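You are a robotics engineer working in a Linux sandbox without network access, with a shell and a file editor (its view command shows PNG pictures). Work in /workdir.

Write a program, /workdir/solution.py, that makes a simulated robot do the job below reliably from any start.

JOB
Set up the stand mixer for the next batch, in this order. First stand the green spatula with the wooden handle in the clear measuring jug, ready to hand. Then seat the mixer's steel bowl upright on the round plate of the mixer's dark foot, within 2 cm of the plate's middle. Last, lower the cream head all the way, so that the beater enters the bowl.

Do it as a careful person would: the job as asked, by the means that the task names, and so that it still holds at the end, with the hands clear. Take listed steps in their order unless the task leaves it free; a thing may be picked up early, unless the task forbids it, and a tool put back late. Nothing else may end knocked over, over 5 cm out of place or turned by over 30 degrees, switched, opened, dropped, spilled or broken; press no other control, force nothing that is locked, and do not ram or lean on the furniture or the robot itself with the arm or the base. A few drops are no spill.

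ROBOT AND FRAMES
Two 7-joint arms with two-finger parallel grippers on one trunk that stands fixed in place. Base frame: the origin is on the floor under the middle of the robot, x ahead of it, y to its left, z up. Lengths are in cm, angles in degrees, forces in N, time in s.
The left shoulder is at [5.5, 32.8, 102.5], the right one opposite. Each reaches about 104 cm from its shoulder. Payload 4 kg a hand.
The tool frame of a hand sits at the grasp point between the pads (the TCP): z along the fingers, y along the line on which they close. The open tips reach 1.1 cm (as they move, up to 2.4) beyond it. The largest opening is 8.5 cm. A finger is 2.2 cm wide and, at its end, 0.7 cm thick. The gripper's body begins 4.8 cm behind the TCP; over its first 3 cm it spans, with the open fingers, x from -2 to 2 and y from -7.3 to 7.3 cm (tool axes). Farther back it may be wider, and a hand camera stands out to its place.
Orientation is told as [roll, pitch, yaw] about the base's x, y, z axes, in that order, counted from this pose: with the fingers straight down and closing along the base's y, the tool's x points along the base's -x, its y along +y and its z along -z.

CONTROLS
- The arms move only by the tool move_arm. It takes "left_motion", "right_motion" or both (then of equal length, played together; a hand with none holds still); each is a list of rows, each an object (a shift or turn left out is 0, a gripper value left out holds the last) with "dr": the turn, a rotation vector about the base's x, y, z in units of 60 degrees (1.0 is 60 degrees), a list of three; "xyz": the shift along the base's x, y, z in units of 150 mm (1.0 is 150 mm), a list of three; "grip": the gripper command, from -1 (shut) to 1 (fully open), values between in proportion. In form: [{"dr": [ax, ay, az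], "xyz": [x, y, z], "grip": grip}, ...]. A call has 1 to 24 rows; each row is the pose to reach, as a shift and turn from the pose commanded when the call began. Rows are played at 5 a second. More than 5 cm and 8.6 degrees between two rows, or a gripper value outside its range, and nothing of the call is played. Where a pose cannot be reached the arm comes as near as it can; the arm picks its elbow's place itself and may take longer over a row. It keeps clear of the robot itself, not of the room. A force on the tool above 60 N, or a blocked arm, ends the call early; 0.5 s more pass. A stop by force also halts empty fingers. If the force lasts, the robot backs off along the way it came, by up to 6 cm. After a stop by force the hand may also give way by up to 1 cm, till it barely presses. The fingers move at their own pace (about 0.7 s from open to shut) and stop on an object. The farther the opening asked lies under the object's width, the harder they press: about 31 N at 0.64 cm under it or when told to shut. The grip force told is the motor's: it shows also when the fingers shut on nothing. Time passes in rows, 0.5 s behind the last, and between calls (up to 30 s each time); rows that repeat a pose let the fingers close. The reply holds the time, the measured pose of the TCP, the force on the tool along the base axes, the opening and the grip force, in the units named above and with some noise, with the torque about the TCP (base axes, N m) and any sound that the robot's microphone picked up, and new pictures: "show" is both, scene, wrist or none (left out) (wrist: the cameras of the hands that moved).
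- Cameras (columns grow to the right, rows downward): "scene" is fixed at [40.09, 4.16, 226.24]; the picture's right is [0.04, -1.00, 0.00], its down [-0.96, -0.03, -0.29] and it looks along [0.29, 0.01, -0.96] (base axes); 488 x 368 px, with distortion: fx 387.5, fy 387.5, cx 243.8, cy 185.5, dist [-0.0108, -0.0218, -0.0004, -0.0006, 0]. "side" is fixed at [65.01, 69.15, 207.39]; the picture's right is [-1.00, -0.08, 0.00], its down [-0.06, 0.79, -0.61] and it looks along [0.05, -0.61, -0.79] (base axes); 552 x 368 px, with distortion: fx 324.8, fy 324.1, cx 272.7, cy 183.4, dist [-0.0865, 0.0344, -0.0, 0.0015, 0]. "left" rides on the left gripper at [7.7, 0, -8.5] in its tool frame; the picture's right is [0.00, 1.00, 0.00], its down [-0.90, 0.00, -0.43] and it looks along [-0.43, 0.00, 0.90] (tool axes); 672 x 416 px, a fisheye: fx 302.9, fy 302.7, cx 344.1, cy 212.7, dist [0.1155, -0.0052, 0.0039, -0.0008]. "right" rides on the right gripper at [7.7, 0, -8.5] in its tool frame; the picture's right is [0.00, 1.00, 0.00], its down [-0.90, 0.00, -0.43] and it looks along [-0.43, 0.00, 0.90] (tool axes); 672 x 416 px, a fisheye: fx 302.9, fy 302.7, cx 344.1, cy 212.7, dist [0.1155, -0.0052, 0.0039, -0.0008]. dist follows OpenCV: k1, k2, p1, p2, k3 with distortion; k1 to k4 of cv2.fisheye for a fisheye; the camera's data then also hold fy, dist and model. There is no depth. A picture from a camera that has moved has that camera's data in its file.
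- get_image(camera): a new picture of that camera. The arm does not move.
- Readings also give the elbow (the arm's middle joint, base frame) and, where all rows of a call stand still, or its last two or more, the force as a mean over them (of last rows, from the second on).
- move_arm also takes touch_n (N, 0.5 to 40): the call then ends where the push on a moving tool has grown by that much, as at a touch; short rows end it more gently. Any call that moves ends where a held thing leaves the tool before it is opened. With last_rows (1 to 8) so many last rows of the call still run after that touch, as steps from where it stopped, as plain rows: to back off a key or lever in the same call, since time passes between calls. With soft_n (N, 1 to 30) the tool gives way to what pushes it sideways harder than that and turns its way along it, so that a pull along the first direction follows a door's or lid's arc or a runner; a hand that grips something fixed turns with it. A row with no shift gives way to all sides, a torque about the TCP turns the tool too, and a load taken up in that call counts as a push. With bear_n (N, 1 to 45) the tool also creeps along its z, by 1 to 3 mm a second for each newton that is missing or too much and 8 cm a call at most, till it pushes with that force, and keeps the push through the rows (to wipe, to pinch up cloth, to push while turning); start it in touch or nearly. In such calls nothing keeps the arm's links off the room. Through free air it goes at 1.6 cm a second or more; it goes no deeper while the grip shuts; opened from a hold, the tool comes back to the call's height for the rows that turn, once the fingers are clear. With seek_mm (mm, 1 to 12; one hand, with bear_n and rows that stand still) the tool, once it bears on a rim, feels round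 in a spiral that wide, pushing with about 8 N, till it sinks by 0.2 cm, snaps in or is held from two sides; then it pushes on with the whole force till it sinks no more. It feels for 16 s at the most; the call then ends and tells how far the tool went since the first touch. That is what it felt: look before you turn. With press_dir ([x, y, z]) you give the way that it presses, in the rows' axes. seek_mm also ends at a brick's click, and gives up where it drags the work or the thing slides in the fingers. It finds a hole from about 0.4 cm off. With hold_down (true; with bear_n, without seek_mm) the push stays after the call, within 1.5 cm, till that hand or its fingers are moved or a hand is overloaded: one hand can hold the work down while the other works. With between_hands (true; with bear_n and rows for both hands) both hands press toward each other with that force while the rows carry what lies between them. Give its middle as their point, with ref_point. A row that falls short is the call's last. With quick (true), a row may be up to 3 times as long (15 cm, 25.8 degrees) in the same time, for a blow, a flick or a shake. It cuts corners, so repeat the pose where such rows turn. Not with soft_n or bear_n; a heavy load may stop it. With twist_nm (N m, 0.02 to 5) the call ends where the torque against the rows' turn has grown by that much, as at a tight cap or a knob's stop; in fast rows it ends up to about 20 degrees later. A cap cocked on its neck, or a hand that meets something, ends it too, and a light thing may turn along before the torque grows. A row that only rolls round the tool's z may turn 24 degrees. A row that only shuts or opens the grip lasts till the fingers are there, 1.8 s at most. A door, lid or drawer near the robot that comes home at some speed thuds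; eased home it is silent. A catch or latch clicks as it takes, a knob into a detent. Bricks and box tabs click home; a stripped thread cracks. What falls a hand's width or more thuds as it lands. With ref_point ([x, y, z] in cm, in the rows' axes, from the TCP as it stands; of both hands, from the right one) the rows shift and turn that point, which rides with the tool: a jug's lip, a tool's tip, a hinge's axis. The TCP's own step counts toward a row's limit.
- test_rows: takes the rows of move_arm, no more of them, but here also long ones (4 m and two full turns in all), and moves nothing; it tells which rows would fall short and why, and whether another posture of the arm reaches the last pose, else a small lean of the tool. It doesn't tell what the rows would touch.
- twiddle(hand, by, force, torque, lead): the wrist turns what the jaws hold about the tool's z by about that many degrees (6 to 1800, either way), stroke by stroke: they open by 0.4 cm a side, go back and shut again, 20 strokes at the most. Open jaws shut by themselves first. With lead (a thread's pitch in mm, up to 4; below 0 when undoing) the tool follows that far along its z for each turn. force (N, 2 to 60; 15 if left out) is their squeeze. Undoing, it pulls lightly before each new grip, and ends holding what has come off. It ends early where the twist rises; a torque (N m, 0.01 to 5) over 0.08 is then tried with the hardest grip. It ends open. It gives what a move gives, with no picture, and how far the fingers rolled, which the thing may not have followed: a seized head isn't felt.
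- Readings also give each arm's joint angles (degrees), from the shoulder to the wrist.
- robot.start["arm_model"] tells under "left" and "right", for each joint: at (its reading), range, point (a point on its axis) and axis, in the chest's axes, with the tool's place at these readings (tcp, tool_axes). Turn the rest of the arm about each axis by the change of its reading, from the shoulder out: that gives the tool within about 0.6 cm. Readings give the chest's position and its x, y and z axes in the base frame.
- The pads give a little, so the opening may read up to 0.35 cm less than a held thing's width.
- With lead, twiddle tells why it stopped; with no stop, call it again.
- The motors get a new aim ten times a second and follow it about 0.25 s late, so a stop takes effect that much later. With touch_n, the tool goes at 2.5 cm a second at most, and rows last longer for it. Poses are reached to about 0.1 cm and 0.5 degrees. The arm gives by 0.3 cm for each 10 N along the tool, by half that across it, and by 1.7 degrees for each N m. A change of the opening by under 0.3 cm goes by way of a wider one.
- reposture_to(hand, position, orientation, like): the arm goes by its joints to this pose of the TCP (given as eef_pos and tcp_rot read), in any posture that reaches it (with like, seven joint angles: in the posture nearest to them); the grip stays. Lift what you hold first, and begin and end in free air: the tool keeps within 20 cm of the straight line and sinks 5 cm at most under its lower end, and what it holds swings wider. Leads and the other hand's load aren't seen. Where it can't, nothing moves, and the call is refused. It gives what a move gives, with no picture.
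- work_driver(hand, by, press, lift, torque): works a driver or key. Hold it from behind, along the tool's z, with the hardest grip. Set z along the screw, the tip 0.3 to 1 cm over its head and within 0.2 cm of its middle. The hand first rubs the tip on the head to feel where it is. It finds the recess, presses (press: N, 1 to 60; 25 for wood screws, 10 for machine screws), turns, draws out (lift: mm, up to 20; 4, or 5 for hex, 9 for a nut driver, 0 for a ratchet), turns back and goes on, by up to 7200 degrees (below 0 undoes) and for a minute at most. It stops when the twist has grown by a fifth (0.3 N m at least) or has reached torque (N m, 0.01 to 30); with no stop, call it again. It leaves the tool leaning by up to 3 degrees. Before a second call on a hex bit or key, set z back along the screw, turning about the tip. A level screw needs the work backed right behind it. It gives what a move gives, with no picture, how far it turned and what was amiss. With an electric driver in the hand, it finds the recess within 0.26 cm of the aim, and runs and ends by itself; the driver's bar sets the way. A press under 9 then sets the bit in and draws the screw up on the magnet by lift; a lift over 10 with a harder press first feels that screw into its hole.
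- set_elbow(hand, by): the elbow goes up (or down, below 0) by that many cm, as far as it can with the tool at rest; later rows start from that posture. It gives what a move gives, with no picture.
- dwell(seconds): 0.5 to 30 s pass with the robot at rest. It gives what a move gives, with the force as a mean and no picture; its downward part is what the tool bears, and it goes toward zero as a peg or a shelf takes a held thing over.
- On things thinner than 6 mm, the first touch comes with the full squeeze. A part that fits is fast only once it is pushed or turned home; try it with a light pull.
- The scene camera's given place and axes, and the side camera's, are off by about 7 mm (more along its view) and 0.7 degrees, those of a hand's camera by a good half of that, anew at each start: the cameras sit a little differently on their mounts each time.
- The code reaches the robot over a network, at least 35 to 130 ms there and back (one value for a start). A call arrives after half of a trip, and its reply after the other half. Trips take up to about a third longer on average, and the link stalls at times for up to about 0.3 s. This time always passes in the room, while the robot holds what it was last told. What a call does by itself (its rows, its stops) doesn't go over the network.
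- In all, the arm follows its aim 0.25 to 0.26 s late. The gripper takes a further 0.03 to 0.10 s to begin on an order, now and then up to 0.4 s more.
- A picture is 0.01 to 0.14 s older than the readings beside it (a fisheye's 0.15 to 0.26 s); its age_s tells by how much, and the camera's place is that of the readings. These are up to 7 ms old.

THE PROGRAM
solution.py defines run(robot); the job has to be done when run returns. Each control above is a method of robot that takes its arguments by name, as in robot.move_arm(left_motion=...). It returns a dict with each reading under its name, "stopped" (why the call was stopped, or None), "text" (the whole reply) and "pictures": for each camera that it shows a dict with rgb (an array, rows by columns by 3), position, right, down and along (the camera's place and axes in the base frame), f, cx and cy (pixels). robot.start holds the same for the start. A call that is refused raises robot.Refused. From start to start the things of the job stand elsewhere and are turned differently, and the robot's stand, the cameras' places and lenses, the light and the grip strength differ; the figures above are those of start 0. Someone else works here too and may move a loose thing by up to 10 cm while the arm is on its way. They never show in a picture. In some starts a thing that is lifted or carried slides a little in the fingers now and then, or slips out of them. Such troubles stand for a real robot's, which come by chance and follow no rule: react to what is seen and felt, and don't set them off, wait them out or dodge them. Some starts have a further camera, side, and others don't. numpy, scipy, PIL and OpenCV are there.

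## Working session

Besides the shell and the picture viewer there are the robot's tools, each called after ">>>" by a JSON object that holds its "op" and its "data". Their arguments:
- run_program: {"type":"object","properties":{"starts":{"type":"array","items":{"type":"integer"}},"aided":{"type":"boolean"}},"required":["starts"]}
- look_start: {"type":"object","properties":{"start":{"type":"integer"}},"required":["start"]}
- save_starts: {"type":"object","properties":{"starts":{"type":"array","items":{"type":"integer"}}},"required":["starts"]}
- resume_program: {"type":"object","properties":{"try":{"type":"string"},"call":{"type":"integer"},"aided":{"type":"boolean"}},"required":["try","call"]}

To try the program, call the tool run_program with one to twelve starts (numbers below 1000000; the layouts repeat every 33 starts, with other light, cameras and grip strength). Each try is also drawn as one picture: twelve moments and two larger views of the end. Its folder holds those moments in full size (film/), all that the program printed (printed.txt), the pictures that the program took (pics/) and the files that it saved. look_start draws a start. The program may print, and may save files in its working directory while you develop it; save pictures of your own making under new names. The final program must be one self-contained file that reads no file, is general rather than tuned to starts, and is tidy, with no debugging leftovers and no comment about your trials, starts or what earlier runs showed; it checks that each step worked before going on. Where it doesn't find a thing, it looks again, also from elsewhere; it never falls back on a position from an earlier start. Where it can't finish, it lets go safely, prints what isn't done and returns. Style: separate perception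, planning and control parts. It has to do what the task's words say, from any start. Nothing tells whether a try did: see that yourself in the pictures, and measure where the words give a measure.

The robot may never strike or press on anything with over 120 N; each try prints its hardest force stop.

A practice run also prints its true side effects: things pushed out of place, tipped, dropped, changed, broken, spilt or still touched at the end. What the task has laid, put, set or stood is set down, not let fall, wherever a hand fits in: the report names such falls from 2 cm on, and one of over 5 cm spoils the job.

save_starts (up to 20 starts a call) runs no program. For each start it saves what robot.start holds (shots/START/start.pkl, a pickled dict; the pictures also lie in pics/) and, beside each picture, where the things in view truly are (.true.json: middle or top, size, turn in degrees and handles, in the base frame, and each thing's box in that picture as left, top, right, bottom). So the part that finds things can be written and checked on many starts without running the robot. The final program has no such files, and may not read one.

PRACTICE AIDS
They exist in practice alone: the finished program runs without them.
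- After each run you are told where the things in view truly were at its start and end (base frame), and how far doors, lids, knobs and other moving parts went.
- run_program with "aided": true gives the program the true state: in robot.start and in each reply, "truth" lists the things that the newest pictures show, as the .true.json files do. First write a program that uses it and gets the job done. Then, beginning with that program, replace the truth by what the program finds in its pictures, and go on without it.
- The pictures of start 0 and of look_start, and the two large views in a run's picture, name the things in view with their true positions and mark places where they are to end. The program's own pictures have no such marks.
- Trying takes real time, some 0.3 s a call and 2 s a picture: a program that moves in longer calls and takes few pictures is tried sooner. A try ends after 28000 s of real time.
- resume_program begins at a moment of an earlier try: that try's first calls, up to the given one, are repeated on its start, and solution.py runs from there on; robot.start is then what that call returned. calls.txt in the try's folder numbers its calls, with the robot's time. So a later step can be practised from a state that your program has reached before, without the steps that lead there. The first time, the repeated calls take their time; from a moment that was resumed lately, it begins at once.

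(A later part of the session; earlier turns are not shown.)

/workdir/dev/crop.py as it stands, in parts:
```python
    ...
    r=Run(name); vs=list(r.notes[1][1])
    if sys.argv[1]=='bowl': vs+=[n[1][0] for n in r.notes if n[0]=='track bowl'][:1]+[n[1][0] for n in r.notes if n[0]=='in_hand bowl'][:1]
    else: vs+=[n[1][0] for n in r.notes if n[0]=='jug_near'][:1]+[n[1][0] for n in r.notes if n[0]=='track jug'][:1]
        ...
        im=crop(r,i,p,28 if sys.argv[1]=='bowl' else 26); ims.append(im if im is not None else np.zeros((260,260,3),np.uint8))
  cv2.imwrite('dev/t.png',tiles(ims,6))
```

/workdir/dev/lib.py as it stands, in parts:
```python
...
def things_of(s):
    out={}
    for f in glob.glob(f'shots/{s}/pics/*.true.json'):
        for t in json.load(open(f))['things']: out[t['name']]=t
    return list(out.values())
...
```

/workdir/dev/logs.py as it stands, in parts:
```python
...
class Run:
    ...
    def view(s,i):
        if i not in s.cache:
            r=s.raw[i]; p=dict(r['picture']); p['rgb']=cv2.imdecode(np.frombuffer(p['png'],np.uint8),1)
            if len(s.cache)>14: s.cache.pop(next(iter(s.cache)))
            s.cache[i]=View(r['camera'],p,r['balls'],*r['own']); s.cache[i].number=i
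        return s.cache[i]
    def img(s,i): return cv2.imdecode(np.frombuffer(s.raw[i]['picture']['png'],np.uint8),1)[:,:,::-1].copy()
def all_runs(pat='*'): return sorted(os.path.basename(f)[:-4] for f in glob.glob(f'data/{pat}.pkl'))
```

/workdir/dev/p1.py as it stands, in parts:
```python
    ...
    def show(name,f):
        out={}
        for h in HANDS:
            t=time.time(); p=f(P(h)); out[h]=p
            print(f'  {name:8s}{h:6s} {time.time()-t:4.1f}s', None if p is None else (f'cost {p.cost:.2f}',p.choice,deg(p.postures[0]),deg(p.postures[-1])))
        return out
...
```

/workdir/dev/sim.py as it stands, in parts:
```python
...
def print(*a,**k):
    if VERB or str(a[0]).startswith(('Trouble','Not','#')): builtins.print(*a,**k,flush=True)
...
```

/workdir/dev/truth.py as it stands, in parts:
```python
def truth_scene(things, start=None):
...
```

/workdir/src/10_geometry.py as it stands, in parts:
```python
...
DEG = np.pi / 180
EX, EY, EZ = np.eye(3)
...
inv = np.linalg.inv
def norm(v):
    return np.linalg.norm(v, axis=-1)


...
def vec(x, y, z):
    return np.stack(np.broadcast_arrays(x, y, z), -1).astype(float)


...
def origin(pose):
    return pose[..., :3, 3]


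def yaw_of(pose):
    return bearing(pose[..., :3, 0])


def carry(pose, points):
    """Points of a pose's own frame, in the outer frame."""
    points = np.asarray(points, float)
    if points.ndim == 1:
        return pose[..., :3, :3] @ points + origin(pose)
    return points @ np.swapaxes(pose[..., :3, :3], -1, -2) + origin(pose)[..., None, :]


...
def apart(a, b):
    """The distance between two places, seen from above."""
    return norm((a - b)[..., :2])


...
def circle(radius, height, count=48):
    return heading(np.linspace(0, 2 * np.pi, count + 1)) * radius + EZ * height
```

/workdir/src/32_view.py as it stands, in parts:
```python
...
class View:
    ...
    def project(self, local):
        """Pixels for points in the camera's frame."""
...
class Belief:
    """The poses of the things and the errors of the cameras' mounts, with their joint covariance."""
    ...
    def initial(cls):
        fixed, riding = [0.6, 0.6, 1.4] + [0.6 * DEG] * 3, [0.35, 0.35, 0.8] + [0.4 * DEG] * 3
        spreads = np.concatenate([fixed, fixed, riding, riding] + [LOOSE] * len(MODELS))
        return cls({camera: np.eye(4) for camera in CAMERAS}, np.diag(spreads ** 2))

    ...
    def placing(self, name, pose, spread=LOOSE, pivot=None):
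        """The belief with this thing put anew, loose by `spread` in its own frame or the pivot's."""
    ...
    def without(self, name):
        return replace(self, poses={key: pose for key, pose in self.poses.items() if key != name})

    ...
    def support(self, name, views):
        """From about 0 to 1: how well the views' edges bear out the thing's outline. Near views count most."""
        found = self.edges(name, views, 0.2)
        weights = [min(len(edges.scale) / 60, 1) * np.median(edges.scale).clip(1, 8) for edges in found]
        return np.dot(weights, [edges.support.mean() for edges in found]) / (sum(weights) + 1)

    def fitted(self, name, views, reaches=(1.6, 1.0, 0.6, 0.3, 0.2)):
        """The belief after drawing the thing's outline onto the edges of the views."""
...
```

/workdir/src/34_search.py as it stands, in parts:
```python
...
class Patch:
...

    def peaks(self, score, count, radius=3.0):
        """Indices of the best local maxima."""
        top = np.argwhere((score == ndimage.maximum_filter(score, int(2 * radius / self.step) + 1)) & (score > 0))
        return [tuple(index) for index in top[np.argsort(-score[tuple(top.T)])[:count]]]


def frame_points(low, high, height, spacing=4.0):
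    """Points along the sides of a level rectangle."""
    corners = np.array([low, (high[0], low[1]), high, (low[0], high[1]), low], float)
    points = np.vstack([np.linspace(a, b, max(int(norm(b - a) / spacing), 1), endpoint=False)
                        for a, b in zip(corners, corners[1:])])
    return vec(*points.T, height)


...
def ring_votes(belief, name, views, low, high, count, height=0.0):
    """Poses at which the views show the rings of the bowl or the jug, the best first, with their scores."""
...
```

```bash
cd /workdir; for f in build.sh lib.py aided.py logger.py logs.py truth.py vis.py f1.py sim.py; do echo "#### $f"; cat dev/$f; done
```

```text
#### build.sh
#!/bin/bash
cd /workdir
case $1 in
 truth) cat src/*.py dev/truth.py dev/aided.py dev/logger.py > solution.py;;
 log) cat src/*.py dev/logger.py > solution.py;;
 *) cat src/*.py > solution.py;;
esac
python3 -c "import ast;ast.parse(open('solution.py').read())" && wc -l solution.py
#### lib.py
import glob,pickle,json,time,sys,os
os.chdir('/workdir')
for f in sorted(glob.glob('src/*.py'))+['dev/truth.py']:
    exec(compile(open(f).read(),f,'exec'))
def start_of(s): return pickle.load(open(f'shots/{s}/start.pkl','rb'))
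def things_of(s):
    out={}
    for f in glob.glob(f'shots/{s}/pics/*.true.json'):
        for t in json.load(open(f))['things']: out[t['name']]=t
    return list(out.values())
np.set_printoptions(precision=2,suppress=True,linewidth=160)
#### aided.py

# ---------------- dev: truth eyes
class Eyes:
    truth = {}
    def __init__(self): self.s = Scene(); self.last={}
    def T(self):
        return truth_scene(list(Eyes.truth.values()))
    def scene(self): return self.s
    def focus(self, views): LOG.note('focus',views); return origin(self.T().mixer)+EZ*10
    def upd(self,name):
        new=getattr(self.T(),name); old=getattr(self.s,name)
        if new is not None and old is not None and apart(origin(new),origin(old))>.7: print('   MOVED',name,origin(old),origin(new),(yaw_of(new)-yaw_of(old))/DEG)
        if new is not None: setattr(self.s,name,new)
        if name=='jug': self.s.jug_handles=self.T().jug_handles
        return new is not None
    def find(self,name,views): LOG.note('find '+name,views); return self.upd(name)
    def track(self,name,views): LOG.note('track '+name,views); return self.upd(name)
    def map_room(self,views):
        LOG.note('map_room',views)
        b=Belief.initial()
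        for n in ('mixer','bowl'): b=b.placing(n,getattr(self.s,n)).fitted(n,views)
        self.s.edge=front_edge(b,views)
        c=pattern_votes(b,'bag',views,vec(-20,-125,90),vec(115,125,90),1)
        if c and c[0][1]>.3: self.s.bag=b.placing('bag',c[0][0]).fitted('bag',views).poses['bag']
        print('edge',origin(self.s.edge),yaw_of(self.s.edge)/DEG,'bag',c and (origin(c[0][0]),c[0][1]))
    def jug_places(self,views):
        LOG.note('jug_places',views)
        return [origin(self.T().jug)+vec(1.5,-1,0)]
    def jug_near(self,place,views): LOG.note('jug_near',views,place=place); return self.upd('jug')
    def put(self,name,pose): setattr(self.s,name,pose)
    def forget(self,name): setattr(self.s,name,None)
    def in_hand(self,name,pose,tool,views):
        LOG.note('in_hand '+name,views,pose=pose,tool=tool)
        t=Eyes.truth['silicone spatula' if name=='spatula' else 'mixer bowl']
        if name=='spatula':
            c=np.array(t['centre']); x=unit(c-t['handles'][0]); y=pose[:3,1]; new=frame(c,np.cross(x,y),x)
            new=shift(c-origin(pose))@pose if abs(x@pose[:3,0])>np.cos(3*DEG) else new
        else:
            c=np.array(t['centre']); new=pose
            ax=tool[:3,1]*0+unit(np.cross(EZ,origin(pose)-origin(tool)))
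            g=origin(tool); best=min(((norm(carry(shift(g)@about(ax,a)@shift(-g)@pose,vec(1.85,0,7.5))-c),a) for a in np.arange(-12,12,.5)*DEG))
            new=shift(g)@about(ax,best[1])@shift(-g)@pose; new=shift(c-carry(new,vec(1.85,0,7.5)))@new
        d=difference(pose,new); print('   in hand',name,d[0],d[1]/DEG,'tilt',t['tilt'],'open',[LOG.views[v.number]['own'] for v in views])
        return new
    def spatula_in_jug(self,views):
        LOG.note('spatula_in_jug',views,pose=self.s.spatula); t=Eyes.truth['silicone spatula']; print('   ',t); return t['centre'][2]>99
    def see_head(self,views):
        LOG.note('see_head',views); self.s.head_angle=self.T().head_angle; return self.s.head_angle
#### logger.py

# ---------------- dev: logging
import pickle, time
np.set_printoptions(precision=2,suppress=True,linewidth=160)
import builtins
_detail=open('detail.txt','w')
def print(*a,**k):
    builtins.print(*a,**k,file=_detail,flush=True)
    t=' '.join(map(str,a))
    if not t.startswith((' ','==','edge')) or 'MOVED' in t or 'SOUND' in t or ('stopped' in t and 'as was asked' not in t) or t.startswith('== end'): builtins.print(t[:220])
class Log:
    def __init__(s): s.views=[]; s.notes=[]; s.truth={}
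    def note(s,what,views,**kw): s.notes.append((what,[v.number for v in views],dict(s.truth),kw))
    def save(s): pickle.dump((s.views,s.notes),open('log.pkl','wb'))
LOG=Log()
_view=Rig.view
def view(self,camera,picture):
    v=_view(self,camera,picture); v.number=len(LOG.views)
    own=[h.opening for h in self.hands if h.name==camera]
    d={k:x for k,x in picture.items() if k!='rgb'}; d['png']=cv2.imencode('.png',np.asarray(picture['rgb']))[1].tobytes()
    LOG.views.append(dict(camera=camera,picture=d,balls=np.vstack([h.balls for h in self.hands if h.name!=camera]),own=own,truth=dict(LOG.truth),tools={h.name:h.tool for h in self.hands},q={h.name:h.posture for h in self.hands},clock=self.robot.clock))
    return v
Rig.view=view
class Spy:
    def __init__(s,robot): s.r=robot; s.start=robot.start; s.Refused=robot.Refused; s.n=0; s.take(robot.start); s.clock=0
    def take(s,r):
        t=r.get('truth')
        if isinstance(t,dict): t=t.get('things',t)
        for x in t or []: LOG.truth[x['name']]=x
        s.clock=r.get('clock',getattr(s,'clock',0))
    def __getattr__(s,k):
        def f(**kw):
            s.n+=1
            try: r=getattr(s.r,k)(**kw)
            except s.Refused as e: print(f'   [{s.n}] refused {k}',str(e)[:150]); raise
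            s.take(r)
            if r.get('stopped'): print(f'   [{s.n}] {k} stopped:',r['stopped'][:200])
            if 'icrophone' in r.get('text','') or 'sound' in r.get('text',''): print(f'   [{s.n}] SOUND',[l for l in r['text'].split('\n') if 'icrophone' in l or 'sound' in l])
            return r
        return f
def timed(name):
    f=getattr(Job,name)
    def g(self,*a,**k):
        print(f'== {name} call {self.rig.robot.n} t={self.rig.robot.clock:.0f} cpu={time.process_time():.0f}'); return f(self,*a,**k)
    g.__name__=name; setattr(Job,name,g)
for n in ('survey','stand_spatula','seat_bowl','lower_head'): timed(n)
_run=run
def run(robot):
    if hasattr(Eyes,'truth'): Eyes.truth=LOG.truth
    spy=Spy(robot)
    try: _run(spy)
    finally: LOG.save(); print(f'== end call {spy.n} t={spy.clock:.0f} cpu={time.process_time():.0f} pictures {len(LOG.views)}')
#### logs.py
exec(open('/workdir/dev/lib.py').read()); exec(open('/workdir/dev/vis.py').read())
class Run:
    def __init__(s,name):
        s.name=name; s.raw,s.notes=pickle.load(open(f'data/{name}.pkl','rb')); s.cache={}
    def view(s,i):
        if i not in s.cache:
            r=s.raw[i]; p=dict(r['picture']); p['rgb']=cv2.imdecode(np.frombuffer(p['png'],np.uint8),1)
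            if len(s.cache)>14: s.cache.pop(next(iter(s.cache)))
            s.cache[i]=View(r['camera'],p,r['balls'],*r['own']); s.cache[i].number=i
        return s.cache[i]
    def img(s,i): return cv2.imdecode(np.frombuffer(s.raw[i]['picture']['png'],np.uint8),1)[:,:,::-1].copy()
def all_runs(pat='*'): return sorted(os.path.basename(f)[:-4] for f in glob.glob(f'data/{pat}.pkl'))
#### truth.py
def truth_scene(things, start=None):
    t={x['name']:x for x in things}; s=Scene()
    h=t.get('stand mixer head')
    if h:
        ax=np.array(h['axis']); m=t.get('stand mixer')
        yaw=np.arctan2(ax[1],ax[0])-np.pi/2
        d=np.array(h['pivot'])-h['handles'][0]
        if abs(h['now']-50)<2 and m: yaw=(yaw+wrapped(np.radians(m['yaw']+90)-yaw)*.5)
        p=np.array(h['pivot'])-heading(yaw)*HINGE[0]; s.mixer=standing(p[0],p[1],yaw); s.head_angle=h['now']*DEG
    b=t.get('mixer bowl')
    if b: s.bowl=standing(*b['centre'][:2],b['yaw']*DEG,b['centre'][2]-97.5)@shift(-EX*1.85)
    j=t.get('jug')
    if j: s.jug=standing(*j['top'][:2]); s.jug_handles=np.array([j['yaw']*DEG])
    p=t.get('silicone spatula')
    if p:
        s.spatula=standing(*p['centre'][:2],p['yaw']*DEG,.65)
        if p['centre'][2]>90.9:
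            x=unit(np.array(p['centre'])-p['handles'][0]); y=unit(np.cross(EZ,x)); s.spatula=frame(np.array(p['centre']),np.cross(x,y),x)
    return s
#### vis.py
sys.path.insert(0,'dev')
from cam import load as loadpic, grid as tiles
def start_views(s,cams=('scene','side')):
    st=start_of(s); arms={h:Arm(st,h) for h in HANDS}
    balls={h:arms[h].balls(np.radians(st[h+'_joint angles']),OPEN) for h in HANDS}
    return st,[View(c,st['pictures'][c],np.vstack([b for h,b in balls.items() if h!=c]),OPEN if c in HANDS else None) for c in cams]
def draw(view,belief,names=None,scale=1.,text='',mask=True):
    im=np.asarray(view.picture['rgb'])[:,:,::-1].copy()
    im=cv2.resize(im,None,fx=scale,fy=scale,interpolation=cv2.INTER_CUBIC)
    if mask:
        cs,_=cv2.findContours(cv2.resize((view.free<.5).astype(np.uint8),im.shape[1::-1],interpolation=0),cv2.RETR_LIST,cv2.CHAIN_APPROX_SIMPLE); cv2.drawContours(im,cs,-1,(255,128,0),1)
    for n in names or [k for k in belief.poses if k in MODELS]:
        eye=belief.eye(view); p,_,part=outline(view,eye,belief.poses[n],MODELS[n],belief.blockers(n))
        if not len(p): continue
        px=(view.project(carry(inv(eye)@belief.poses[n],p))+.5)*scale-.5
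        for x,y in px.clip(-99,9999): cv2.circle(im,(int(round(x)),int(round(y))),1 if scale>1.3 else 0,{'jug':(255,0,255),'bowl':(0,255,255)}.get(n,(0,0,255)),-1)
    cv2.putText(im,text,(4,16),0,.5,(0,0,255),2)
    return im
#### f1.py
# global search quality on the survey views
exec(open('/workdir/dev/logs.py').read())
def T(r,i): return truth_scene(list(r.raw[i]['truth'].values()))
LOW,HIGH=vec(-20,-125,90),vec(115,125,90)
for name in all_runs(sys.argv[1]):
    r=Run(name); vs=r.notes[1][1]; sc=T(r,vs[-1])
    views=[r.view(i) for i in vs if r.raw[i]['camera'] not in sys.argv[2:]]
    v=r.view(0); e=v.nominal; hit=origin(e)+e[:3,2]*(100-e[2,3])/e[2,2]
    b=Belief.initial(); out=f'{name} aim {(hit-origin(sc.mixer))[:2].round()} '
    for n,f in(('mixer',pattern_votes),('bowl',ring_votes),('spatula',spatula_votes)):
        t=time.time(); c=f(b,n,views,LOW,HIGH,3); t=time.time()-t; res=[]
        for pose,vote in c:
            bb=b.placing(n,pose).fitted(n,views); d=difference(getattr(sc,n),bb.poses[n])
            res.append((bb.support(n,views),vote,norm(d[0]),norm(d[1])/DEG if n!='bowl' else 0,bb))
        b=max(res,key=lambda x:x[0])[4]
        out+=f'\n    {n} {t:.1f}s '+' | '.join('s%.2f v%.2f e%.2f %.1f'%x[:4] for x in res)
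    print(out,flush=True)
#### sim.py
"""Kinematic stand-in: planning only. usage: sim.py mode first last [variants]"""
exec(open('/workdir/dev/lib.py').read())
import copy, builtins
VERB=int(os.environ.get('V',0))
def print(*a,**k):
    if VERB or str(a[0]).startswith(('Trouble','Not','#')): builtins.print(*a,**k,flush=True)
class W: pass
def clear_of(sc,name,pose):
    sh=np.array([[5.5,32.8,102],[5.5,-32.8,102]])
    s2=replace(sc,**{name:None},edge=None)
    balls=placed(pose,{'spatula':SPATULA_BALLS,'bowl':BOWL_BALLS,'jug':np.array([(0,0,z,5.8) for z in (5,10)]+[(*(heading(sc.jug_handles[0])*9+EZ*8),1.5)])}[name])
    g=min((d(balls[:,:3])-balls[:,3]).min() for n,d in obstacles(s2,sh) if n not in('worktop','unseen'))
    x=carry(inv(sc.edge),origin(pose))[0]
    return g>0 and {'spatula':1,'bowl':6,'jug':6}[name]<x<52
class SimHand(Hand):
    def __init__(s,robot,name,readings): Hand0.__init__(s,robot,name,readings); s.q=np.radians(robot.start[name+'_joint angles']); s.op=8.5
    tool=property(lambda s:s.arm.forward(s.q[None])[0][0]); posture=property(lambda s:s.q); opening=property(lambda s:s.op)
    def grip(s,o):
        s.op=o
        if o==0:
            for n,w in(('spatula',1.8),('bowl',.7)):
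                l=carry(inv(getattr(W.sc,n)),origin(s.tool))
                if (n=='spatula' and abs(l[1])<2 and abs(l[2])<4 and abs(l[0])<13) or (n=='bowl' and abs(norm(l[:2])-9.8)<1.5 and l[2]<15):
                    W.hold=(s,n,inv(s.tool)@getattr(W.sc,n)); s.op=w
                    if n=='bowl':
                        ax=unit(np.cross(EZ,origin(W.sc.bowl)-origin(s.tool))); g=origin(s.tool); W.sag=inv(s.tool)@shift(g)@about(ax,W.rng.uniform(2,12)*DEG)@shift(-g)@s.tool
        elif W.hold and W.hold[0] is s:
            n=W.hold[1]; W.hold=None; p=getattr(W.sc,n)
            if n=='bowl': W.sc.bowl=standing(*origin(p)[:2],yaw_of(p),PLATE_TOP if off_centre(p,W.sc.mixer)<6 else 0)
            elif abs(p[2,0])<.5: W.sc.spatula=standing(*origin(p)[:2],yaw_of(p),.65)
    def moved(s):
        W.steps+=1
        if W.hold and W.hold[0] is s:
            _,n,h=W.hold
            if n=='bowl' and W.sag is not None: W.hold=(s,n,W.sag@h); W.sag=None; h=W.hold[2]
            setattr(W.sc,n,s.tool@h)
            if n==W.slip and W.rng.random()<(.06 if n=='spatula' else .03):
                p=s.tool@h
                for k in range(200):
                    new=standing(*(origin(p)[:2]+W.rng.normal(size=2)*(3+k/10)),yaw_of(p)+W.rng.normal()*.5,.65 if n=='spatula' else 0)
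                    if clear_of(W.sc,n,new): break
                print('  SLIP',n,origin(p),origin(new),yaw_of(new)/DEG); setattr(W.sc,n,new); W.hold=None; s.op=0; W.slip=None; raise Trouble('slipped')
        n=W.mover
        if n and norm(origin(s.tool)-origin(getattr(W.sc,n))-EZ*(0 if n=='spatula' else 15))<(25 if n=='jug' else 17):
            for k in range(50):
                new=shift(heading(W.rng.uniform(0,7))*W.rng.uniform(6,10))@getattr(W.sc,n)@about(EZ,W.rng.normal()*.2)
                if clear_of(W.sc,n,new): print('  MOVE',n,origin(new)); setattr(W.sc,n,new); break
            W.mover=None
    def feel(s,poses,touch,pace=1):
        for a,b in zip([s.tool]+poses,poses):
            m,r=difference(a,b); n=int(max(norm(m)/(.5 if m[2]<-.9*norm(m) else 2),norm(r)/.1))+1
            for k in range(1,n+1):
                s.q,ok=s.arm.solve(s.q[None],between(a,b,k/n)[None],4); s.q=s.q[0]; s.moved()
                if W.hold and W.hold[0] is s and m[2]<-.9*norm(m):
                    p=getattr(W.sc,W.hold[1])
                    low=min(carry(p,SPATULA_TIP)[2]-.4,origin(p)[2]-.6) if W.hold[1]=='spatula' else origin(p)[2]-(PLATE_TOP if off_centre(p,W.sc.mixer)<6 else 0)
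                    if low<WORKTOP: return True
                if s.op==1.7:
                    l=carry(inv(W.sc.mixer),carry(s.tool,EZ*.9))-HINGE; W.sc.head_angle=max(0,np.arctan2(l[2],-l[0])-np.arctan2(BAR[2],-BAR[0]))
                    if W.sc.head_angle==0: return True
        return False
    def hop(s,q,splits=2):
        q0=s.q; W.hops+=1
        for t in (.33,.66,1): s.q=q0+(q-q0)*t; s.moved()
Hand0=Hand; Hand=SimHand
Rig.look=lambda s,*a,**k:[1]; Rig.first_views=lambda s:[1]
class Eyes:
    def __init__(s): s.s=Scene()
    def scene(s): return s.s
    def focus(s,v): return origin(W.sc.mixer)+EZ*10
    def track(s,n,v):
        setattr(s.s,n,shift(W.rng.normal(size=3)*[.05,.05,0])@getattr(W.sc,n))
        if n=='jug': s.s.jug_handles=W.sc.jug_handles+np.array([-.2,0,.2])
        return True
    find=track
    def map_room(s,v): s.s.edge=W.sc.edge; s.s.bag=W.sc.bag
    def jug_places(s,v): return [origin(W.sc.jug)]
    def jug_near(s,p,v): return s.track('jug',v)
    def put(s,n,p): setattr(s.s,n,p)
    def forget(s,n): setattr(s.s,n,None)
    def in_hand(s,n,p,t,v): return getattr(W.sc,n)
    def spatula_in_jug(s,v): return W.sc.spatula[2,0]<-.7
    def see_head(s,v): s.s.head_angle=W.sc.head_angle
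class R: pass
def room(s):
    import re
    f=glob.glob(f'runs/*_start{s}/detail.txt')+glob.glob(f'runs/*_start{s}/printed.txt')
    for g in f:
        m=re.search(r'edge \[([^\]]*)\] (\S+) bag \(array\(\[([^\]]*)\]',open(g).read())
        if m: e=[float(x) for x in m[1].split()]; b=[float(x) for x in m[3].split(',')]; y=float(m[2])*DEG; return standing(*e[:2],y),standing(*b[:2],y)
    return standing(50,0),standing(92,-56)
if __name__=='__main__':
  mode=sys.argv[1]
  for seed in map(int,sys.argv[2:]):
    s=seed%100; robot=R(); robot.start=start_of(s); W.sc=truth_scene(things_of(s)); W.sc.edge,W.sc.bag=room(s)
    W.rng=np.random.default_rng(seed); W.hold=None; W.steps=W.hops=0; W.sag=None
    W.slip=W.rng.choice(['spatula','spatula','bowl']) if 's' in mode else None; W.mover=W.rng.choice(['spatula','jug','bowl']) if 'm' in mode else None
    t=time.time(); print('# seed',seed,W.slip,W.mover,end=' '); run(robot); print('#  hops',W.hops,'%.0fs'%(time.time()-t))
```

```bash
cd /workdir; python3 - <<'E'
import re
p='src/34_search.py'; s=open(p).read()
old=s[s.index("    def peaks(self"):s.index("def frame_points")]
new='''    def peaks(self, score, count, radius=3.0):
        """Indices of the best scores above zero, no two of them within `radius`."""
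        score, reach, found = score.copy(), int(radius / self.step), []
        while len(found) < count and score.max() > 0:
            i, j = np.unravel_index(score.argmax(), score.shape)
            score[max(i - reach, 0):i + reach + 1, max(j - reach, 0):j + reach + 1] = 0
            found.append((i, j))
        return found


'''
s=s.replace(old,new); open(p,'w').write(s)
E
cat > dev/j1.py <<'E'
# jug search quality
exec(open('/workdir/dev/logs.py').read())
def T(r,i): return truth_scene(list(r.raw[i]['truth'].values()))
for name in all_runs(sys.argv[1]):
    r=Run(name); vs=r.notes[1][1]; sc=T(r,vs[-1])
    views=[r.view(i) for i in vs if r.raw[i]['camera'] not in sys.argv[2:]]
    b=Belief.initial()
    for n in('mixer','bowl','spatula'): b=b.placing(n,getattr(sc,n)).fitted(n,views)
    m=origin(b.poses['mixer']); t=time.time()
    c=ring_votes(b,'jug',views,m-vec(70,70,0),m+vec(70,70,0),6); t=time.time()-t; res=[]
    for pose,vote in c:
        bb=b.placing('jug',pose).fitted('jug',views); res.append((vote,bb.support('jug',views),apart(origin(sc.jug),origin(bb.poses['jug']))))
    print(name,'jug-mixer',(origin(sc.jug)-m)[:2].round(),f'{t:.1f}s',' | '.join('v%.2f s%.2f e%.1f'%x for x in res),flush=True)
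    for what,vs,tr,kw in r.notes:
        if what in('jug_near','track jug'):
            sc=truth_scene(list(tr.values()))
            views=[r.view(i) for i in vs if r.raw[i]['camera'] not in sys.argv[2:]]
            p=origin(sc.jug); t=time.time()
            b2=b if what=='jug_near' else b.without('spatula')
            c=ring_votes(b2,'jug',views,p-vec(14,14,0),p+vec(14,14,0),3); t=time.time()-t; res=[]
            for pose,vote in c:
                bb=b2.placing('jug',pose).fitted('jug',views); res.append((vote,bb.support('jug',views),apart(origin(sc.jug),origin(bb.poses['jug']))))
            print('    ',what,vs,' | '.join('v%.2f s%.2f e%.1f'%x for x in res),flush=True)
E
export OMP_NUM_THREADS=1; (python3 dev/j1.py '011_start1*' side > /tmp/a.txt &  python3 dev/j1.py '011_start[289]*' side > /tmp/b.txt; wait); cat /tmp/a.txt /tmp/b.txt
```

```text
011_start10 jug-mixer [-19. -20.] 1.1s v0.93 s0.28 e0.5 | v0.73 s0.01 e85.2 | v0.68 s0.12 e82.3 | v0.59 s0.07 e61.0 | v0.58 s0.04 e82.8 | v0.55 s0.08 e39.1
     jug_near [8, 9, 10] v1.08 s0.27 e0.3 | v0.39 s0.01 e13.3 | v0.35 s0.03 e13.5
     track jug [14, 15, 16] v0.64 s0.34 e0.7 | v0.32 s0.08 e12.7 | v0.30 s0.02 e14.4
     track jug [17, 18, 19, 20] v0.72 s0.29 e0.9 | v0.37 s0.09 e8.0 | v0.34 s0.10 e13.7
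     track jug [21, 22, 23, 24] v0.67 s0.29 e1.0 | v0.36 s0.10 e7.9 | v0.36 s0.10 e13.5
011_start14 jug-mixer [-17. -34.] 0.7s v0.93 s0.13 e87.3 | v0.91 s0.35 e0.7 | v0.65 s0.02 e98.7 | v0.62 s0.08 e36.9 | v0.59 s0.06 e88.3 | v0.52 s0.10 e26.7
     jug_near [8, 9, 10] v1.10 s0.27 e0.2 | v0.36 s0.06 e15.4 | v0.35 s0.12 e1.1
     track jug [14, 15, 16] v0.41 s0.06 e13.1 | v0.37 s0.22 e0.8 | v0.32 s0.09 e8.1
     track jug [17, 18, 19, 20] v0.48 s0.20 e0.0 | v0.38 s0.09 e13.1 | v0.35 s0.07 e8.4
     track jug [21, 22, 23, 24] v0.45 s0.20 e0.1 | v0.38 s0.11 e13.6 | v0.33 s0.04 e8.0
011_start15 jug-mixer [ 18. -35.] 0.7s v0.83 s0.05 e84.1 | v0.82 s0.27 e0.4 | v0.54 s0.07 e84.0 | v0.54 s0.12 e17.5 | v0.51 s0.08 e33.0 | v0.49 s0.06 e64.3
     jug_near [8, 9, 10] v1.07 s0.25 e0.4 | v0.40 s0.12 e12.1 | v0.37 s0.05 e8.7
     track jug [13, 14, 15, 16] v0.85 s0.26 e0.4 | v0.56 s0.11 e17.4 | v0.41 s0.12 e12.3
     track jug [20, 21, 22] v0.68 s0.29 e0.3 | v0.37 s0.26 e17.2 | v0.36 s0.14 e9.8
     track jug [23, 24, 25, 26] v0.40 s0.27 e0.4 | v0.35 s0.14 e9.1 | v0.34 s0.12 e17.8
     track jug [27, 28, 29, 30] v0.42 s0.31 e0.9 | v0.36 s0.14 e9.2 | v0.34 s0.11 e17.9
011_start16 jug-mixer [ -0. -33.] 0.7s v1.05 s0.23 e0.4 | v0.75 s0.07 e82.8 | v0.67 s0.10 e36.6 | v0.62 s0.02 e81.3 | v0.53 s0.11 e15.5 | v0.49 s0.06 e83.4
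     jug_near [8, 9, 10] v1.14 s0.25 e0.5 | v0.45 s0.06 e15.6 | v0.31 s0.03 e9.4
     track jug [14, 15, 16] v0.91 s0.19 e0.2 | v0.43 s0.11 e18.4 | v0.39 s0.10 e15.7
     track jug [17, 18, 19, 20] v0.78 s0.19 e0.5 | v0.40 s0.14 e15.8 | v0.40 s0.06 e8.5
     track jug [21, 22, 23, 24] v0.68 s0.20 e0.2 | v0.43 s0.13 e15.7 | v0.36 s0.09 e7.7
011_start17 jug-mixer [  8. -23.] 0.7s v1.11 s0.29 e0.2 | v0.84 s0.10 e79.1 | v0.64 s0.01 e79.3 | v0.51 s0.05 e57.2 | v0.50 s0.08 e93.6 | v0.50 s0.16 e44.2
     jug_near [8, 9, 10] v1.19 s0.33 e0.2 | v0.35 s0.09 e11.7 | v0.35 s0.03 e7.9
     track jug [14, 15, 16] v1.04 s0.27 e0.2 | v0.37 s0.08 e12.0 | v0.32 s0.06 e11.4
     track jug [17, 18, 19, 20] v0.70 s0.26 e0.8 | v0.35 s0.07 e11.3 | v0.31 s0.05 e10.9
     track jug [21, 22, 23, 24] v0.70 s0.26 e0.8 | v0.33 s0.05 e11.4 | v0.30 s0.04 e13.5
011_start18 jug-mixer [ 17. -26.] 0.6s v0.98 s0.25 e0.3 | v0.82 s0.09 e74.0 | v0.67 s0.09 e74.3 | v0.55 s0.14 e41.7 | v0.55 s0.06 e93.1 | v0.54 s0.02 e91.8
     jug_near [8, 9, 10] v1.19 s0.20 e0.1 | v0.36 s0.05 e8.7 | v0.31 s0.03 e7.5
     track jug [14, 15, 16] v0.98 s0.25 e0.5 | v0.32 s0.05 e14.0 | v0.31 s0.07 e9.1
     track jug [17, 18, 19, 20] v0.74 s0.14 e0.2 | v0.33 s0.07 e9.2 | v0.33 s0.08 e12.5
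     track jug [21, 22, 23, 24] v0.76 s0.24 e0.5 | v0.32 s0.09 e12.6 | v0.31 s0.07 e9.3
011_start19 jug-mixer [  5. -31.] 0.7s v1.23 s0.26 e0.6 | v0.79 s0.09 e78.5 | v0.64 s0.02 e17.9 | v0.60 s0.08 e81.1 | v0.59 s0.09 e16.5 | v0.49 s0.07 e26.7
     jug_near [8, 9, 10] v1.16 s0.31 e0.3 | v0.37 s0.04 e8.7 | v0.35 s0.08 e8.9
     track jug [13, 14, 15, 16] v1.24 s0.25 e0.6 | v0.39 s0.06 e10.5 | v0.37 s0.09 e16.0
     track jug [20, 21, 22] v0.92 s0.20 e0.3 | v0.44 s0.06 e15.8 | v0.34 s0.06 e12.0
     track jug [23, 24, 25, 26] v1.20 s0.25 e0.6 | v0.39 s0.05 e10.4 | v0.35 s0.07 e12.7
     track jug [30, 31, 32, 33] v1.25 s0.26 e0.7 | v0.38 s0.06 e10.5 | v0.35 s0.07 e12.6
     track jug [37, 38, 39] v1.08 s0.23 e0.3 | v0.44 s0.05 e12.5 | v0.31 s0.06 e18.3
     track jug [40, 41, 42, 43] v0.91 s0.20 e0.3 | v0.36 s0.10 e8.7 | v0.31 s0.11 e16.3
     track jug [44, 45, 46, 47] v0.92 s0.21 e0.1 | v0.32 s0.11 e16.4 | v0.31 s0.12 e8.7
011_start20 jug-mixer [  2. -45.] 0.9s v0.86 s0.25 e0.4 | v0.75 s0.07 e76.4 | v0.61 s0.20 e25.9 | v0.60 s0.04 e79.5 | v0.59 s0.06 e99.6 | v0.53 s0.04 e87.2
     jug_near [8, 9, 10] v1.00 s0.23 e0.1 | v0.35 s0.04 e8.9 | v0.34 s0.05 e11.2
     track jug [13, 14, 15, 16] v0.83 s0.26 e0.4 | v0.41 s0.08 e11.2 | v0.41 s0.09 e19.6
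     track jug [20, 21, 22] v0.81 s0.22 e0.2 | v0.35 s0.04 e11.0 | v0.28 s0.05 e15.1
     track jug [23, 24, 25, 26] v0.55 s0.27 e0.8 | v0.35 s0.16 e17.2 | v0.34 s0.13 e11.0
     track jug [27, 28, 29, 30] v0.54 s0.25 e0.8 | v0.35 s0.13 e11.2 | v0.34 s0.16 e17.1
011_start21 jug-mixer [ 13. -22.] 0.7s v0.92 s0.19 e69.6 | v0.58 s0.11 e77.1 | v0.54 s0.12 e44.7 | v0.52 s0.05 e32.1 | v0.52 s0.06 e26.9 | v0.51 s0.23 e0.2
     jug_near [8, 9, 10] v0.78 s0.28 e0.3 | v0.36 s0.05 e8.5 | v0.31 s0.06 e9.4
     track jug [14, 15, 16] v0.59 s0.16 e0.2 | v0.34 s0.04 e7.3 | v0.33 s0.03 e10.9
     track jug [17, 18, 19, 20] v0.62 s0.17 e0.2 | v0.31 s0.04 e8.7 | v0.30 s0.04 e9.3
     track jug [21, 22, 23, 24] v0.60 s0.17 e0.4 | v0.31 s0.03 e9.1 | v0.30 s0.07 e11.4
011_start22 jug-mixer [  1. -33.] 0.7s v1.04 s0.29 e0.3 | v0.80 s0.02 e82.5 | v0.67 s0.10 e84.9 | v0.54 s0.09 e13.9 | v0.52 s0.05 e24.0 | v0.51 s0.09 e32.4
     jug_near [8, 9, 10] v1.16 s0.22 e0.1 | v0.49 s0.06 e14.3 | v0.37 s0.07 e13.8
     track jug [14, 15, 16] v0.98 s0.31 e0.6 | v0.48 s0.12 e14.6 | v0.29 s0.07 e16.0
     track jug [17, 18, 19, 20] v0.94 s0.27 e1.0 | v0.36 s0.11 e14.8 | v0.36 s0.07 e9.3
     track jug [21, 22, 23, 24] v0.96 s0.26 e1.3 | v0.38 s0.11 e14.8 | v0.37 s0.07 e9.2
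011_start8 jug-mixer [ 22. -33.] 0.7s v0.72 s0.09 e83.7 | v0.66 s0.15 e1.3 | v0.62 s0.07 e102.7 | v0.54 s0.06 e6.0 | v0.52 s0.09 e15.1 | v0.51 s0.07 e21.7
     jug_near [8, 9, 10] v0.81 s0.22 e0.4 | v0.53 s0.03 e6.7 | v0.44 s0.02 e14.2
     track jug [14, 15, 16] v0.53 s0.03 e5.1 | v0.52 s0.19 e0.7 | v0.41 s0.09 e16.5
     track jug [17, 18, 19, 20] v0.52 s0.05 e5.2 | v0.52 s0.24 e0.9 | v0.41 s0.04 e14.3
     track jug [21, 22, 23, 24] v0.51 s0.06 e5.1 | v0.50 s0.29 e1.2 | v0.41 s0.03 e14.4
011_start9 jug-mixer [ 14. -36.] 0.7s v0.82 s0.30 e0.2 | v0.81 s0.10 e83.6 | v0.65 s0.06 e84.9 | v0.52 s0.01 e103.3 | v0.49 s0.08 e14.9 | v0.48 s0.05 e90.1
     jug_near [8, 9, 10] v1.08 s0.34 e0.3 | v0.37 s0.02 e14.9 | v0.35 s0.06 e14.6
     track jug [14, 15, 16] v0.75 s0.22 e0.1 | v0.39 s0.05 e14.8 | v0.36 s0.11 e18.0
     track jug [17, 18, 19, 20] v0.73 s0.25 e0.6 | v0.42 s0.07 e16.4 | v0.36 s0.10 e8.8
     track jug [21, 22, 23, 24] v0.74 s0.25 e0.6 | v0.41 s0.05 e16.3 | v0.33 s0.13 e8.1
```

```bash
cd /workdir; cat > dev/show.py <<'E'
# show.py run:idx ... -> dev/t.png
exec(open('/workdir/dev/logs.py').read())
ims=[]
for a in sys.argv[1:]:
    n,ii=a.split(':'); r=Run(n)
    for i in map(int,ii.split(',')):
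        im=r.img(i); cv2.putText(im,f'{n} {i} {r.raw[i]["camera"]}',(4,16),0,.5,(0,0,255),2); 
        c=np.zeros((416,672,3),np.uint8); c[:min(416,im.shape[0]),:min(672,im.shape[1])]=im[:416,:672]; ims.append(c)
while len(ims)%2: ims.append(ims[0]*0)
cv2.imwrite('dev/t.png',np.vstack([np.hstack(ims[i:i+2]) for i in range(0,len(ims),2)]))
E
python3 dev/show.py 011_start14:14,21,22 011_start8:14,21,22
```

```text
(no output)
```

View /workdir/dev/t.png

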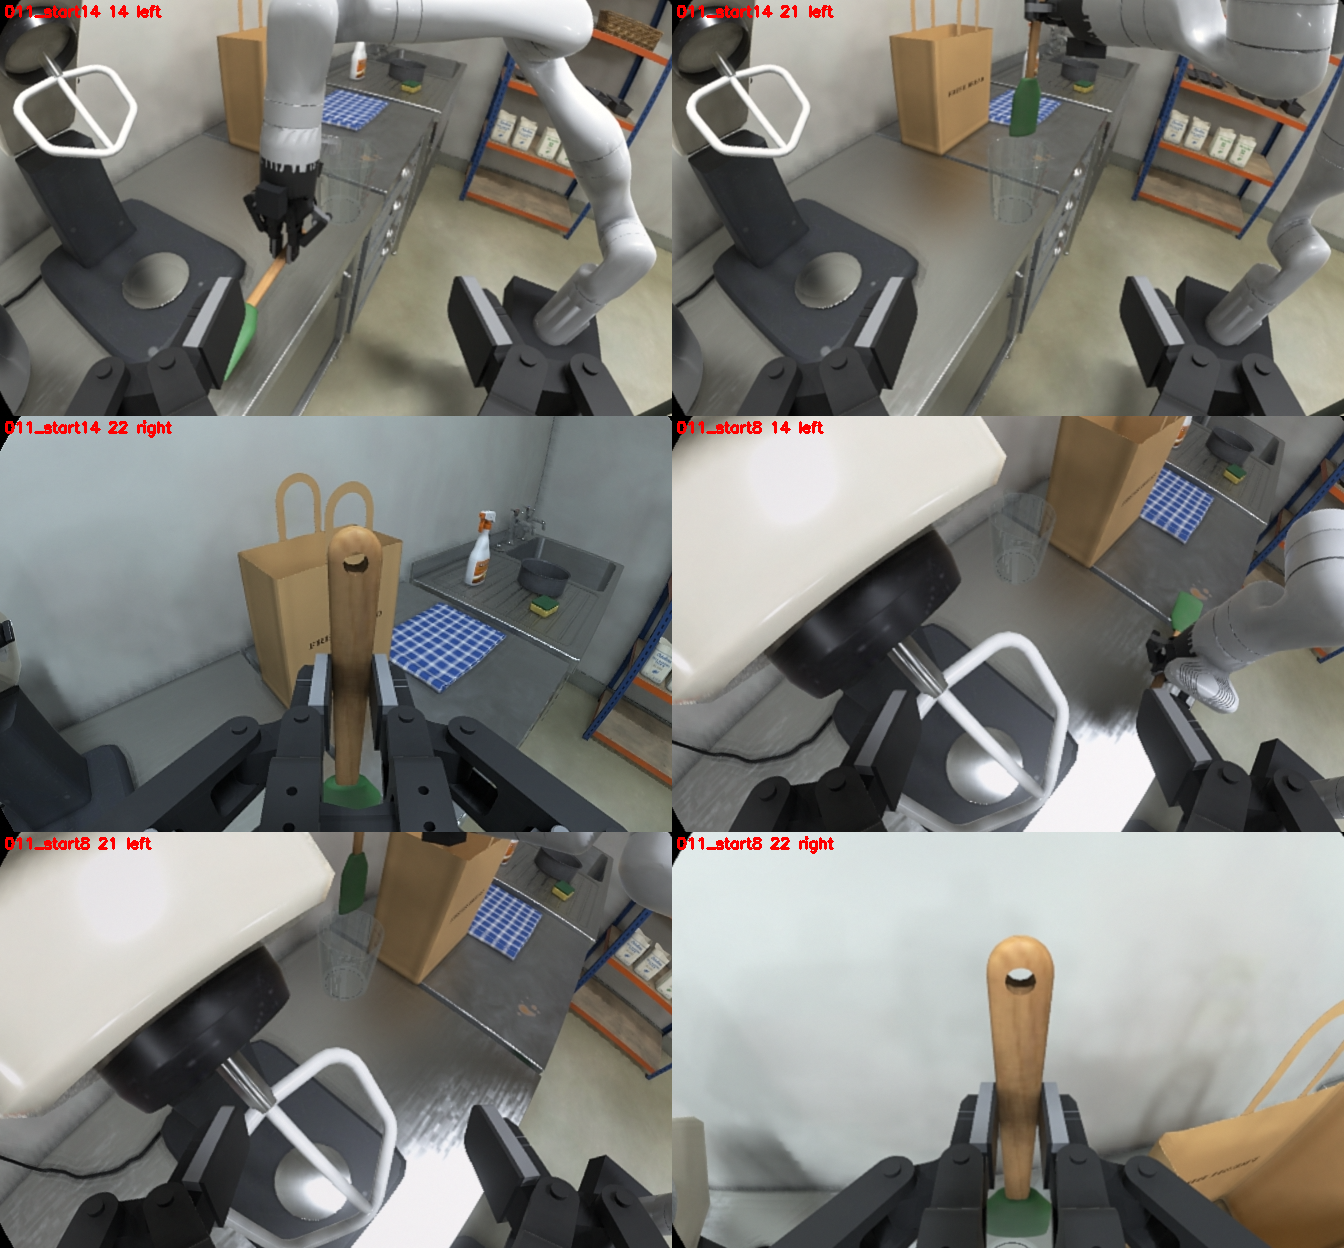

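```bash
cd /workdir; cat dev/b3.py; grep -h MOVED runs/*/detail.txt | grep -v spatula | head -30; python3 - <<'E'
exec(open('/workdir/dev/lib.py').read())
for s in range(23):
    sc=truth_scene(things_of(s)); print(s,'bowl yaw %.0f'%(yaw_of(sc.bowl)/DEG),'mixer yaw %.0f'%(yaw_of(sc.mixer)/DEG),'jug yaw %.0f'%(sc.jug_handles[0]/DEG), origin(sc.bowl)[:2], origin(sc.mixer)[:2], origin(sc.jug)[:2], origin(sc.spatula)[:2])
E
```

```text
import sys; args=sys.argv[1:]; __name__='x'
exec(open('/workdir/dev/sim.py').read())
for s in map(int,args):
    robot=R(); robot.start=start_of(s); W.sc=truth_scene(things_of(s)); W.sc.edge,W.sc.bag=room(s); W.hold=None; W.steps=W.hops=0; W.mover=W.slip=None; W.rng=np.random.default_rng(0)
    job=Job(robot); job.survey()
    for h in job.rig.hands:
        t=time.time(); p=job.planner(h).spatula_pick(); t=time.time()-t
        if not p: builtins.print(s,h.name,None); continue
        c=None
        if 'lift' in p.poses:
            held=inv(p.poses['grasp'])@W.sc.spatula; pl=job.planner(h); pl.posture=p.postures[4]; pl.scene=replace(pl.scene,spatula=p.poses['lift']@held); t2=time.time(); c=pl.spatula_carry(held); t2=time.time()-t2
        builtins.print(s,h.name,'%.1f'%p.cost,'lift' in p.poses,'%.1fs'%t,c and ('%.1f %.1fs'%(c.cost,t2), ((c.postures[-1]-c.postures[0])/DEG).astype(int),int(np.abs(np.diff(c.postures,axis=0)).max()/DEG),int(np.abs(c.postures[:,5]).min()/DEG)))
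   MOVED bowl [ 61.02 -67.82  94.01] [ 61.07 -68.66  94.1 ] 2.3384970478392626
   MOVED bowl [ 60.78 -67.83  94.04] [ 61.27 -68.75  94.1 ] -3.3400438558599252
   MOVED bowl [ 60.71 -67.74  93.93] [ 61.41 -67.86  94.1 ] 1.6393277697494832
   MOVED bowl [77.95 -6.01 94.09] [78.09 -6.72 94.1 ] 6.539321947007192
   MOVED bowl [77.46  0.68 94.32] [77.73 -0.27 94.1 ] -0.7693284586386997
   MOVED bowl [77.68  0.31 94.13] [78.3   1.22 94.1 ] 1.7396749367879831
   MOVED bowl [77.66  0.8  93.85] [78.32  0.27 94.1 ] 3.2087427575217835
   MOVED bowl [77.59  0.78 93.77] [78.26  0.46 94.1 ] 5.9113188191098205
   MOVED bowl [77.4   0.42 93.64] [78.65  0.89 94.1 ] -6.498116096153227
   MOVED bowl [77.28  0.65 93.94] [78.02 -0.33 94.1 ] 1.0233659047179497
   MOVED bowl [77.4   0.6  93.44] [78.41  0.8  94.1 ] 3.5803941570214204
   MOVED bowl [77.39  0.47 93.85] [78.09  0.75 94.1 ] -2.3462703826517033
   MOVED bowl [85.16 13.42 93.62] [86.96 12.37 94.1 ] -10.027238886986728
   MOVED bowl [85.   13.5  94.18] [85.7  13.08 94.1 ] 3.324284051604251
   MOVED bowl [77.4   0.56 94.45] [78.31  0.73 94.1 ] 4.594124118185414
   MOVED bowl [72.22  5.42 94.18] [73.46  5.67 94.1 ] 2.3285620020932463
   MOVED bowl [77.26  0.5  94.21] [78.11  0.5  94.1 ] -3.868354378957728
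0 bowl yaw 0 mixer yaw 0 jug yaw 155 [81.45 34.3 ] [77.7  5. ] [ 79.9 -25.9] [ 59.8 -18.5]
1 bowl yaw 0 mixer yaw 0 jug yaw 3 [64.65 27.  ] [72.7  0. ] [ 80.7 -21.7] [ 52.  -15.5]
2 bowl yaw 0 mixer yaw 0 jug yaw -20 [61.45 27.9 ] [77.7  0. ] [ 85.7 -24.2] [ 54.9 -15.2]
3 bowl yaw 0 mixer yaw 5 jug yaw 149 [79.45 30.7 ] [75.18  2.29] [ 76.8 -30.8] [ 48.7 -13.8]
4 bowl yaw 0 mixer yaw 0 jug yaw -94 [71.05 24.7 ] [72.3 -1.2] [ 72.3 -32.4] [ 51.  -35.6]
5 bowl yaw 0 mixer yaw 0 jug yaw -140 [77.05 26.9 ] [77.7  0. ] [ 99.4 -26.4] [ 57.5 -16.7]
6 bowl yaw 0 mixer yaw 0 jug yaw 150 [74.35 24.8 ] [77.7  0. ] [ 99.5 -27.3] [ 63.2 -26.3]
7 bowl yaw 0 mixer yaw 91 jug yaw -166 [72.55 34.  ] [74.29 -5.69] [ 57.5 -27.7] [49.3 -3.7]
8 bowl yaw 0 mixer yaw 0 jug yaw -36 [59.95 37.  ] [72.7  5. ] [ 94.5 -28.2] [ 54.  -30.7]
9 bowl yaw 0 mixer yaw 0 jug yaw -3 [61.15 30.7 ] [77.7  0. ] [ 92.4 -36. ] [ 62.8 -23.5]
10 bowl yaw -45 mixer yaw 37 jug yaw 36 [ 61.19 -21.59] [ 60.8  -68.53] [ 41.2 -88.2] [ 15.2 -59.3]
11 bowl yaw 0 mixer yaw 0 jug yaw -108 [68.25 29.1 ] [77.7  0. ] [ 88.1 -32.2] [ 58.5 -17. ]
12 bowl yaw 0 mixer yaw 85 jug yaw -143 [63.75 30.1 ] [82.39 -8.62] [ 71.6 -34.3] [58.6 -8.1]
13 bowl yaw 0 mixer yaw 0 jug yaw 160 [69.65 32.8 ] [77.7  5. ] [ 78.6 -24.4] [57.1  2.7]
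14 bowl yaw 0 mixer yaw 0 jug yaw -97 [86.45 33.7 ] [77.7  5. ] [ 61.4 -29.1] [57.8 -1. ]
15 bowl yaw 0 mixer yaw 0 jug yaw 76 [65.95 26.8 ] [72.7  0. ] [ 90.4 -34.6] [ 57.6 -34.1]
16 bowl yaw 0 mixer yaw 0 jug yaw -97 [73.45 25.4 ] [72.7 -5. ] [ 72.4 -38. ] [ 52.8 -15.9]
17 bowl yaw 0 mixer yaw 4 jug yaw 12 [73.95 28.6 ] [78.15 -6.73] [ 86.5 -30. ] [ 62.9 -33.1]
18 bowl yaw 0 mixer yaw 0 jug yaw -26 [65.75 26.6 ] [77.7  0. ] [ 94.5 -25.7] [56.9 -9.7]
19 bowl yaw 0 mixer yaw 0 jug yaw -12 [69.05 26.4 ] [77.7  0. ] [ 83.4 -31. ] [ 68.9 -32.7]
20 bowl yaw 0 mixer yaw -83 jug yaw -168 [56.55 23.2 ] [85.72 13.76] [ 87.9 -31.3] [ 56.3 -40.8]
21 bowl yaw 0 mixer yaw 0 jug yaw -12 [63.75 41.2 ] [77.7  0. ] [ 91.3 -22. ] [ 61. -15.]
22 bowl yaw 0 mixer yaw -1 jug yaw 25 [68.35 24.  ] [69.3  -1.02] [ 70.3 -34.2] [ 48.7 -20.5]
```

```bash
cd /workdir; cat > dev/h1.py <<'E'
# crops around the bowl in survey views, with the handle marked
exec(open('/workdir/dev/logs.py').read())
def T(r,i): return truth_scene(list(r.raw[i]['truth'].values()))
rows=[]
for name in sys.argv[1:]:
    r=Run(name); vs=r.notes[1][1]; sc=T(r,vs[-1]); views=[r.view(i) for i in vs]
    b=Belief.initial()
    for n in('mixer','bowl'): b=b.placing(n,getattr(sc,n)).fitted(n,views)
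    hov=[n[1][0] for n in r.notes if n[0]=='track bowl'][0]
    row=[]
    for v in views+[r.view(hov)]:
        eye=b.eye(v); p=b.poses['bowl']; c=v.project(carry(inv(eye)@p,vec(0,0,11))); R=max(20*v.picture['f']/norm(origin(eye)-carry(p,EZ*11)),30); R=min(R,200)
        k=130/R; M=np.array([[k,0,130-k*c[0]],[0,k,130-k*c[1]]]); im=cv2.warpAffine(r.img(v.number),M,(260,260),flags=cv2.INTER_CUBIC)
        q=v.project(carry(inv(eye)@p,vec(16,0,12)))*k+M[:,2]; cv2.circle(im,tuple(q.astype(int).tolist()),2,(0,0,255),-1)
        cv2.putText(im,name[4:]+' '+v.camera,(2,12),0,.45,(0,0,255),1); row.append(im)
    rows.append(np.hstack(row))
cv2.imwrite('dev/t.png',np.vstack(rows))
E
python3 dev/h1.py 011_start8 011_start10 011_start14 011_start18 011_start20
```

```text
(no output)
```

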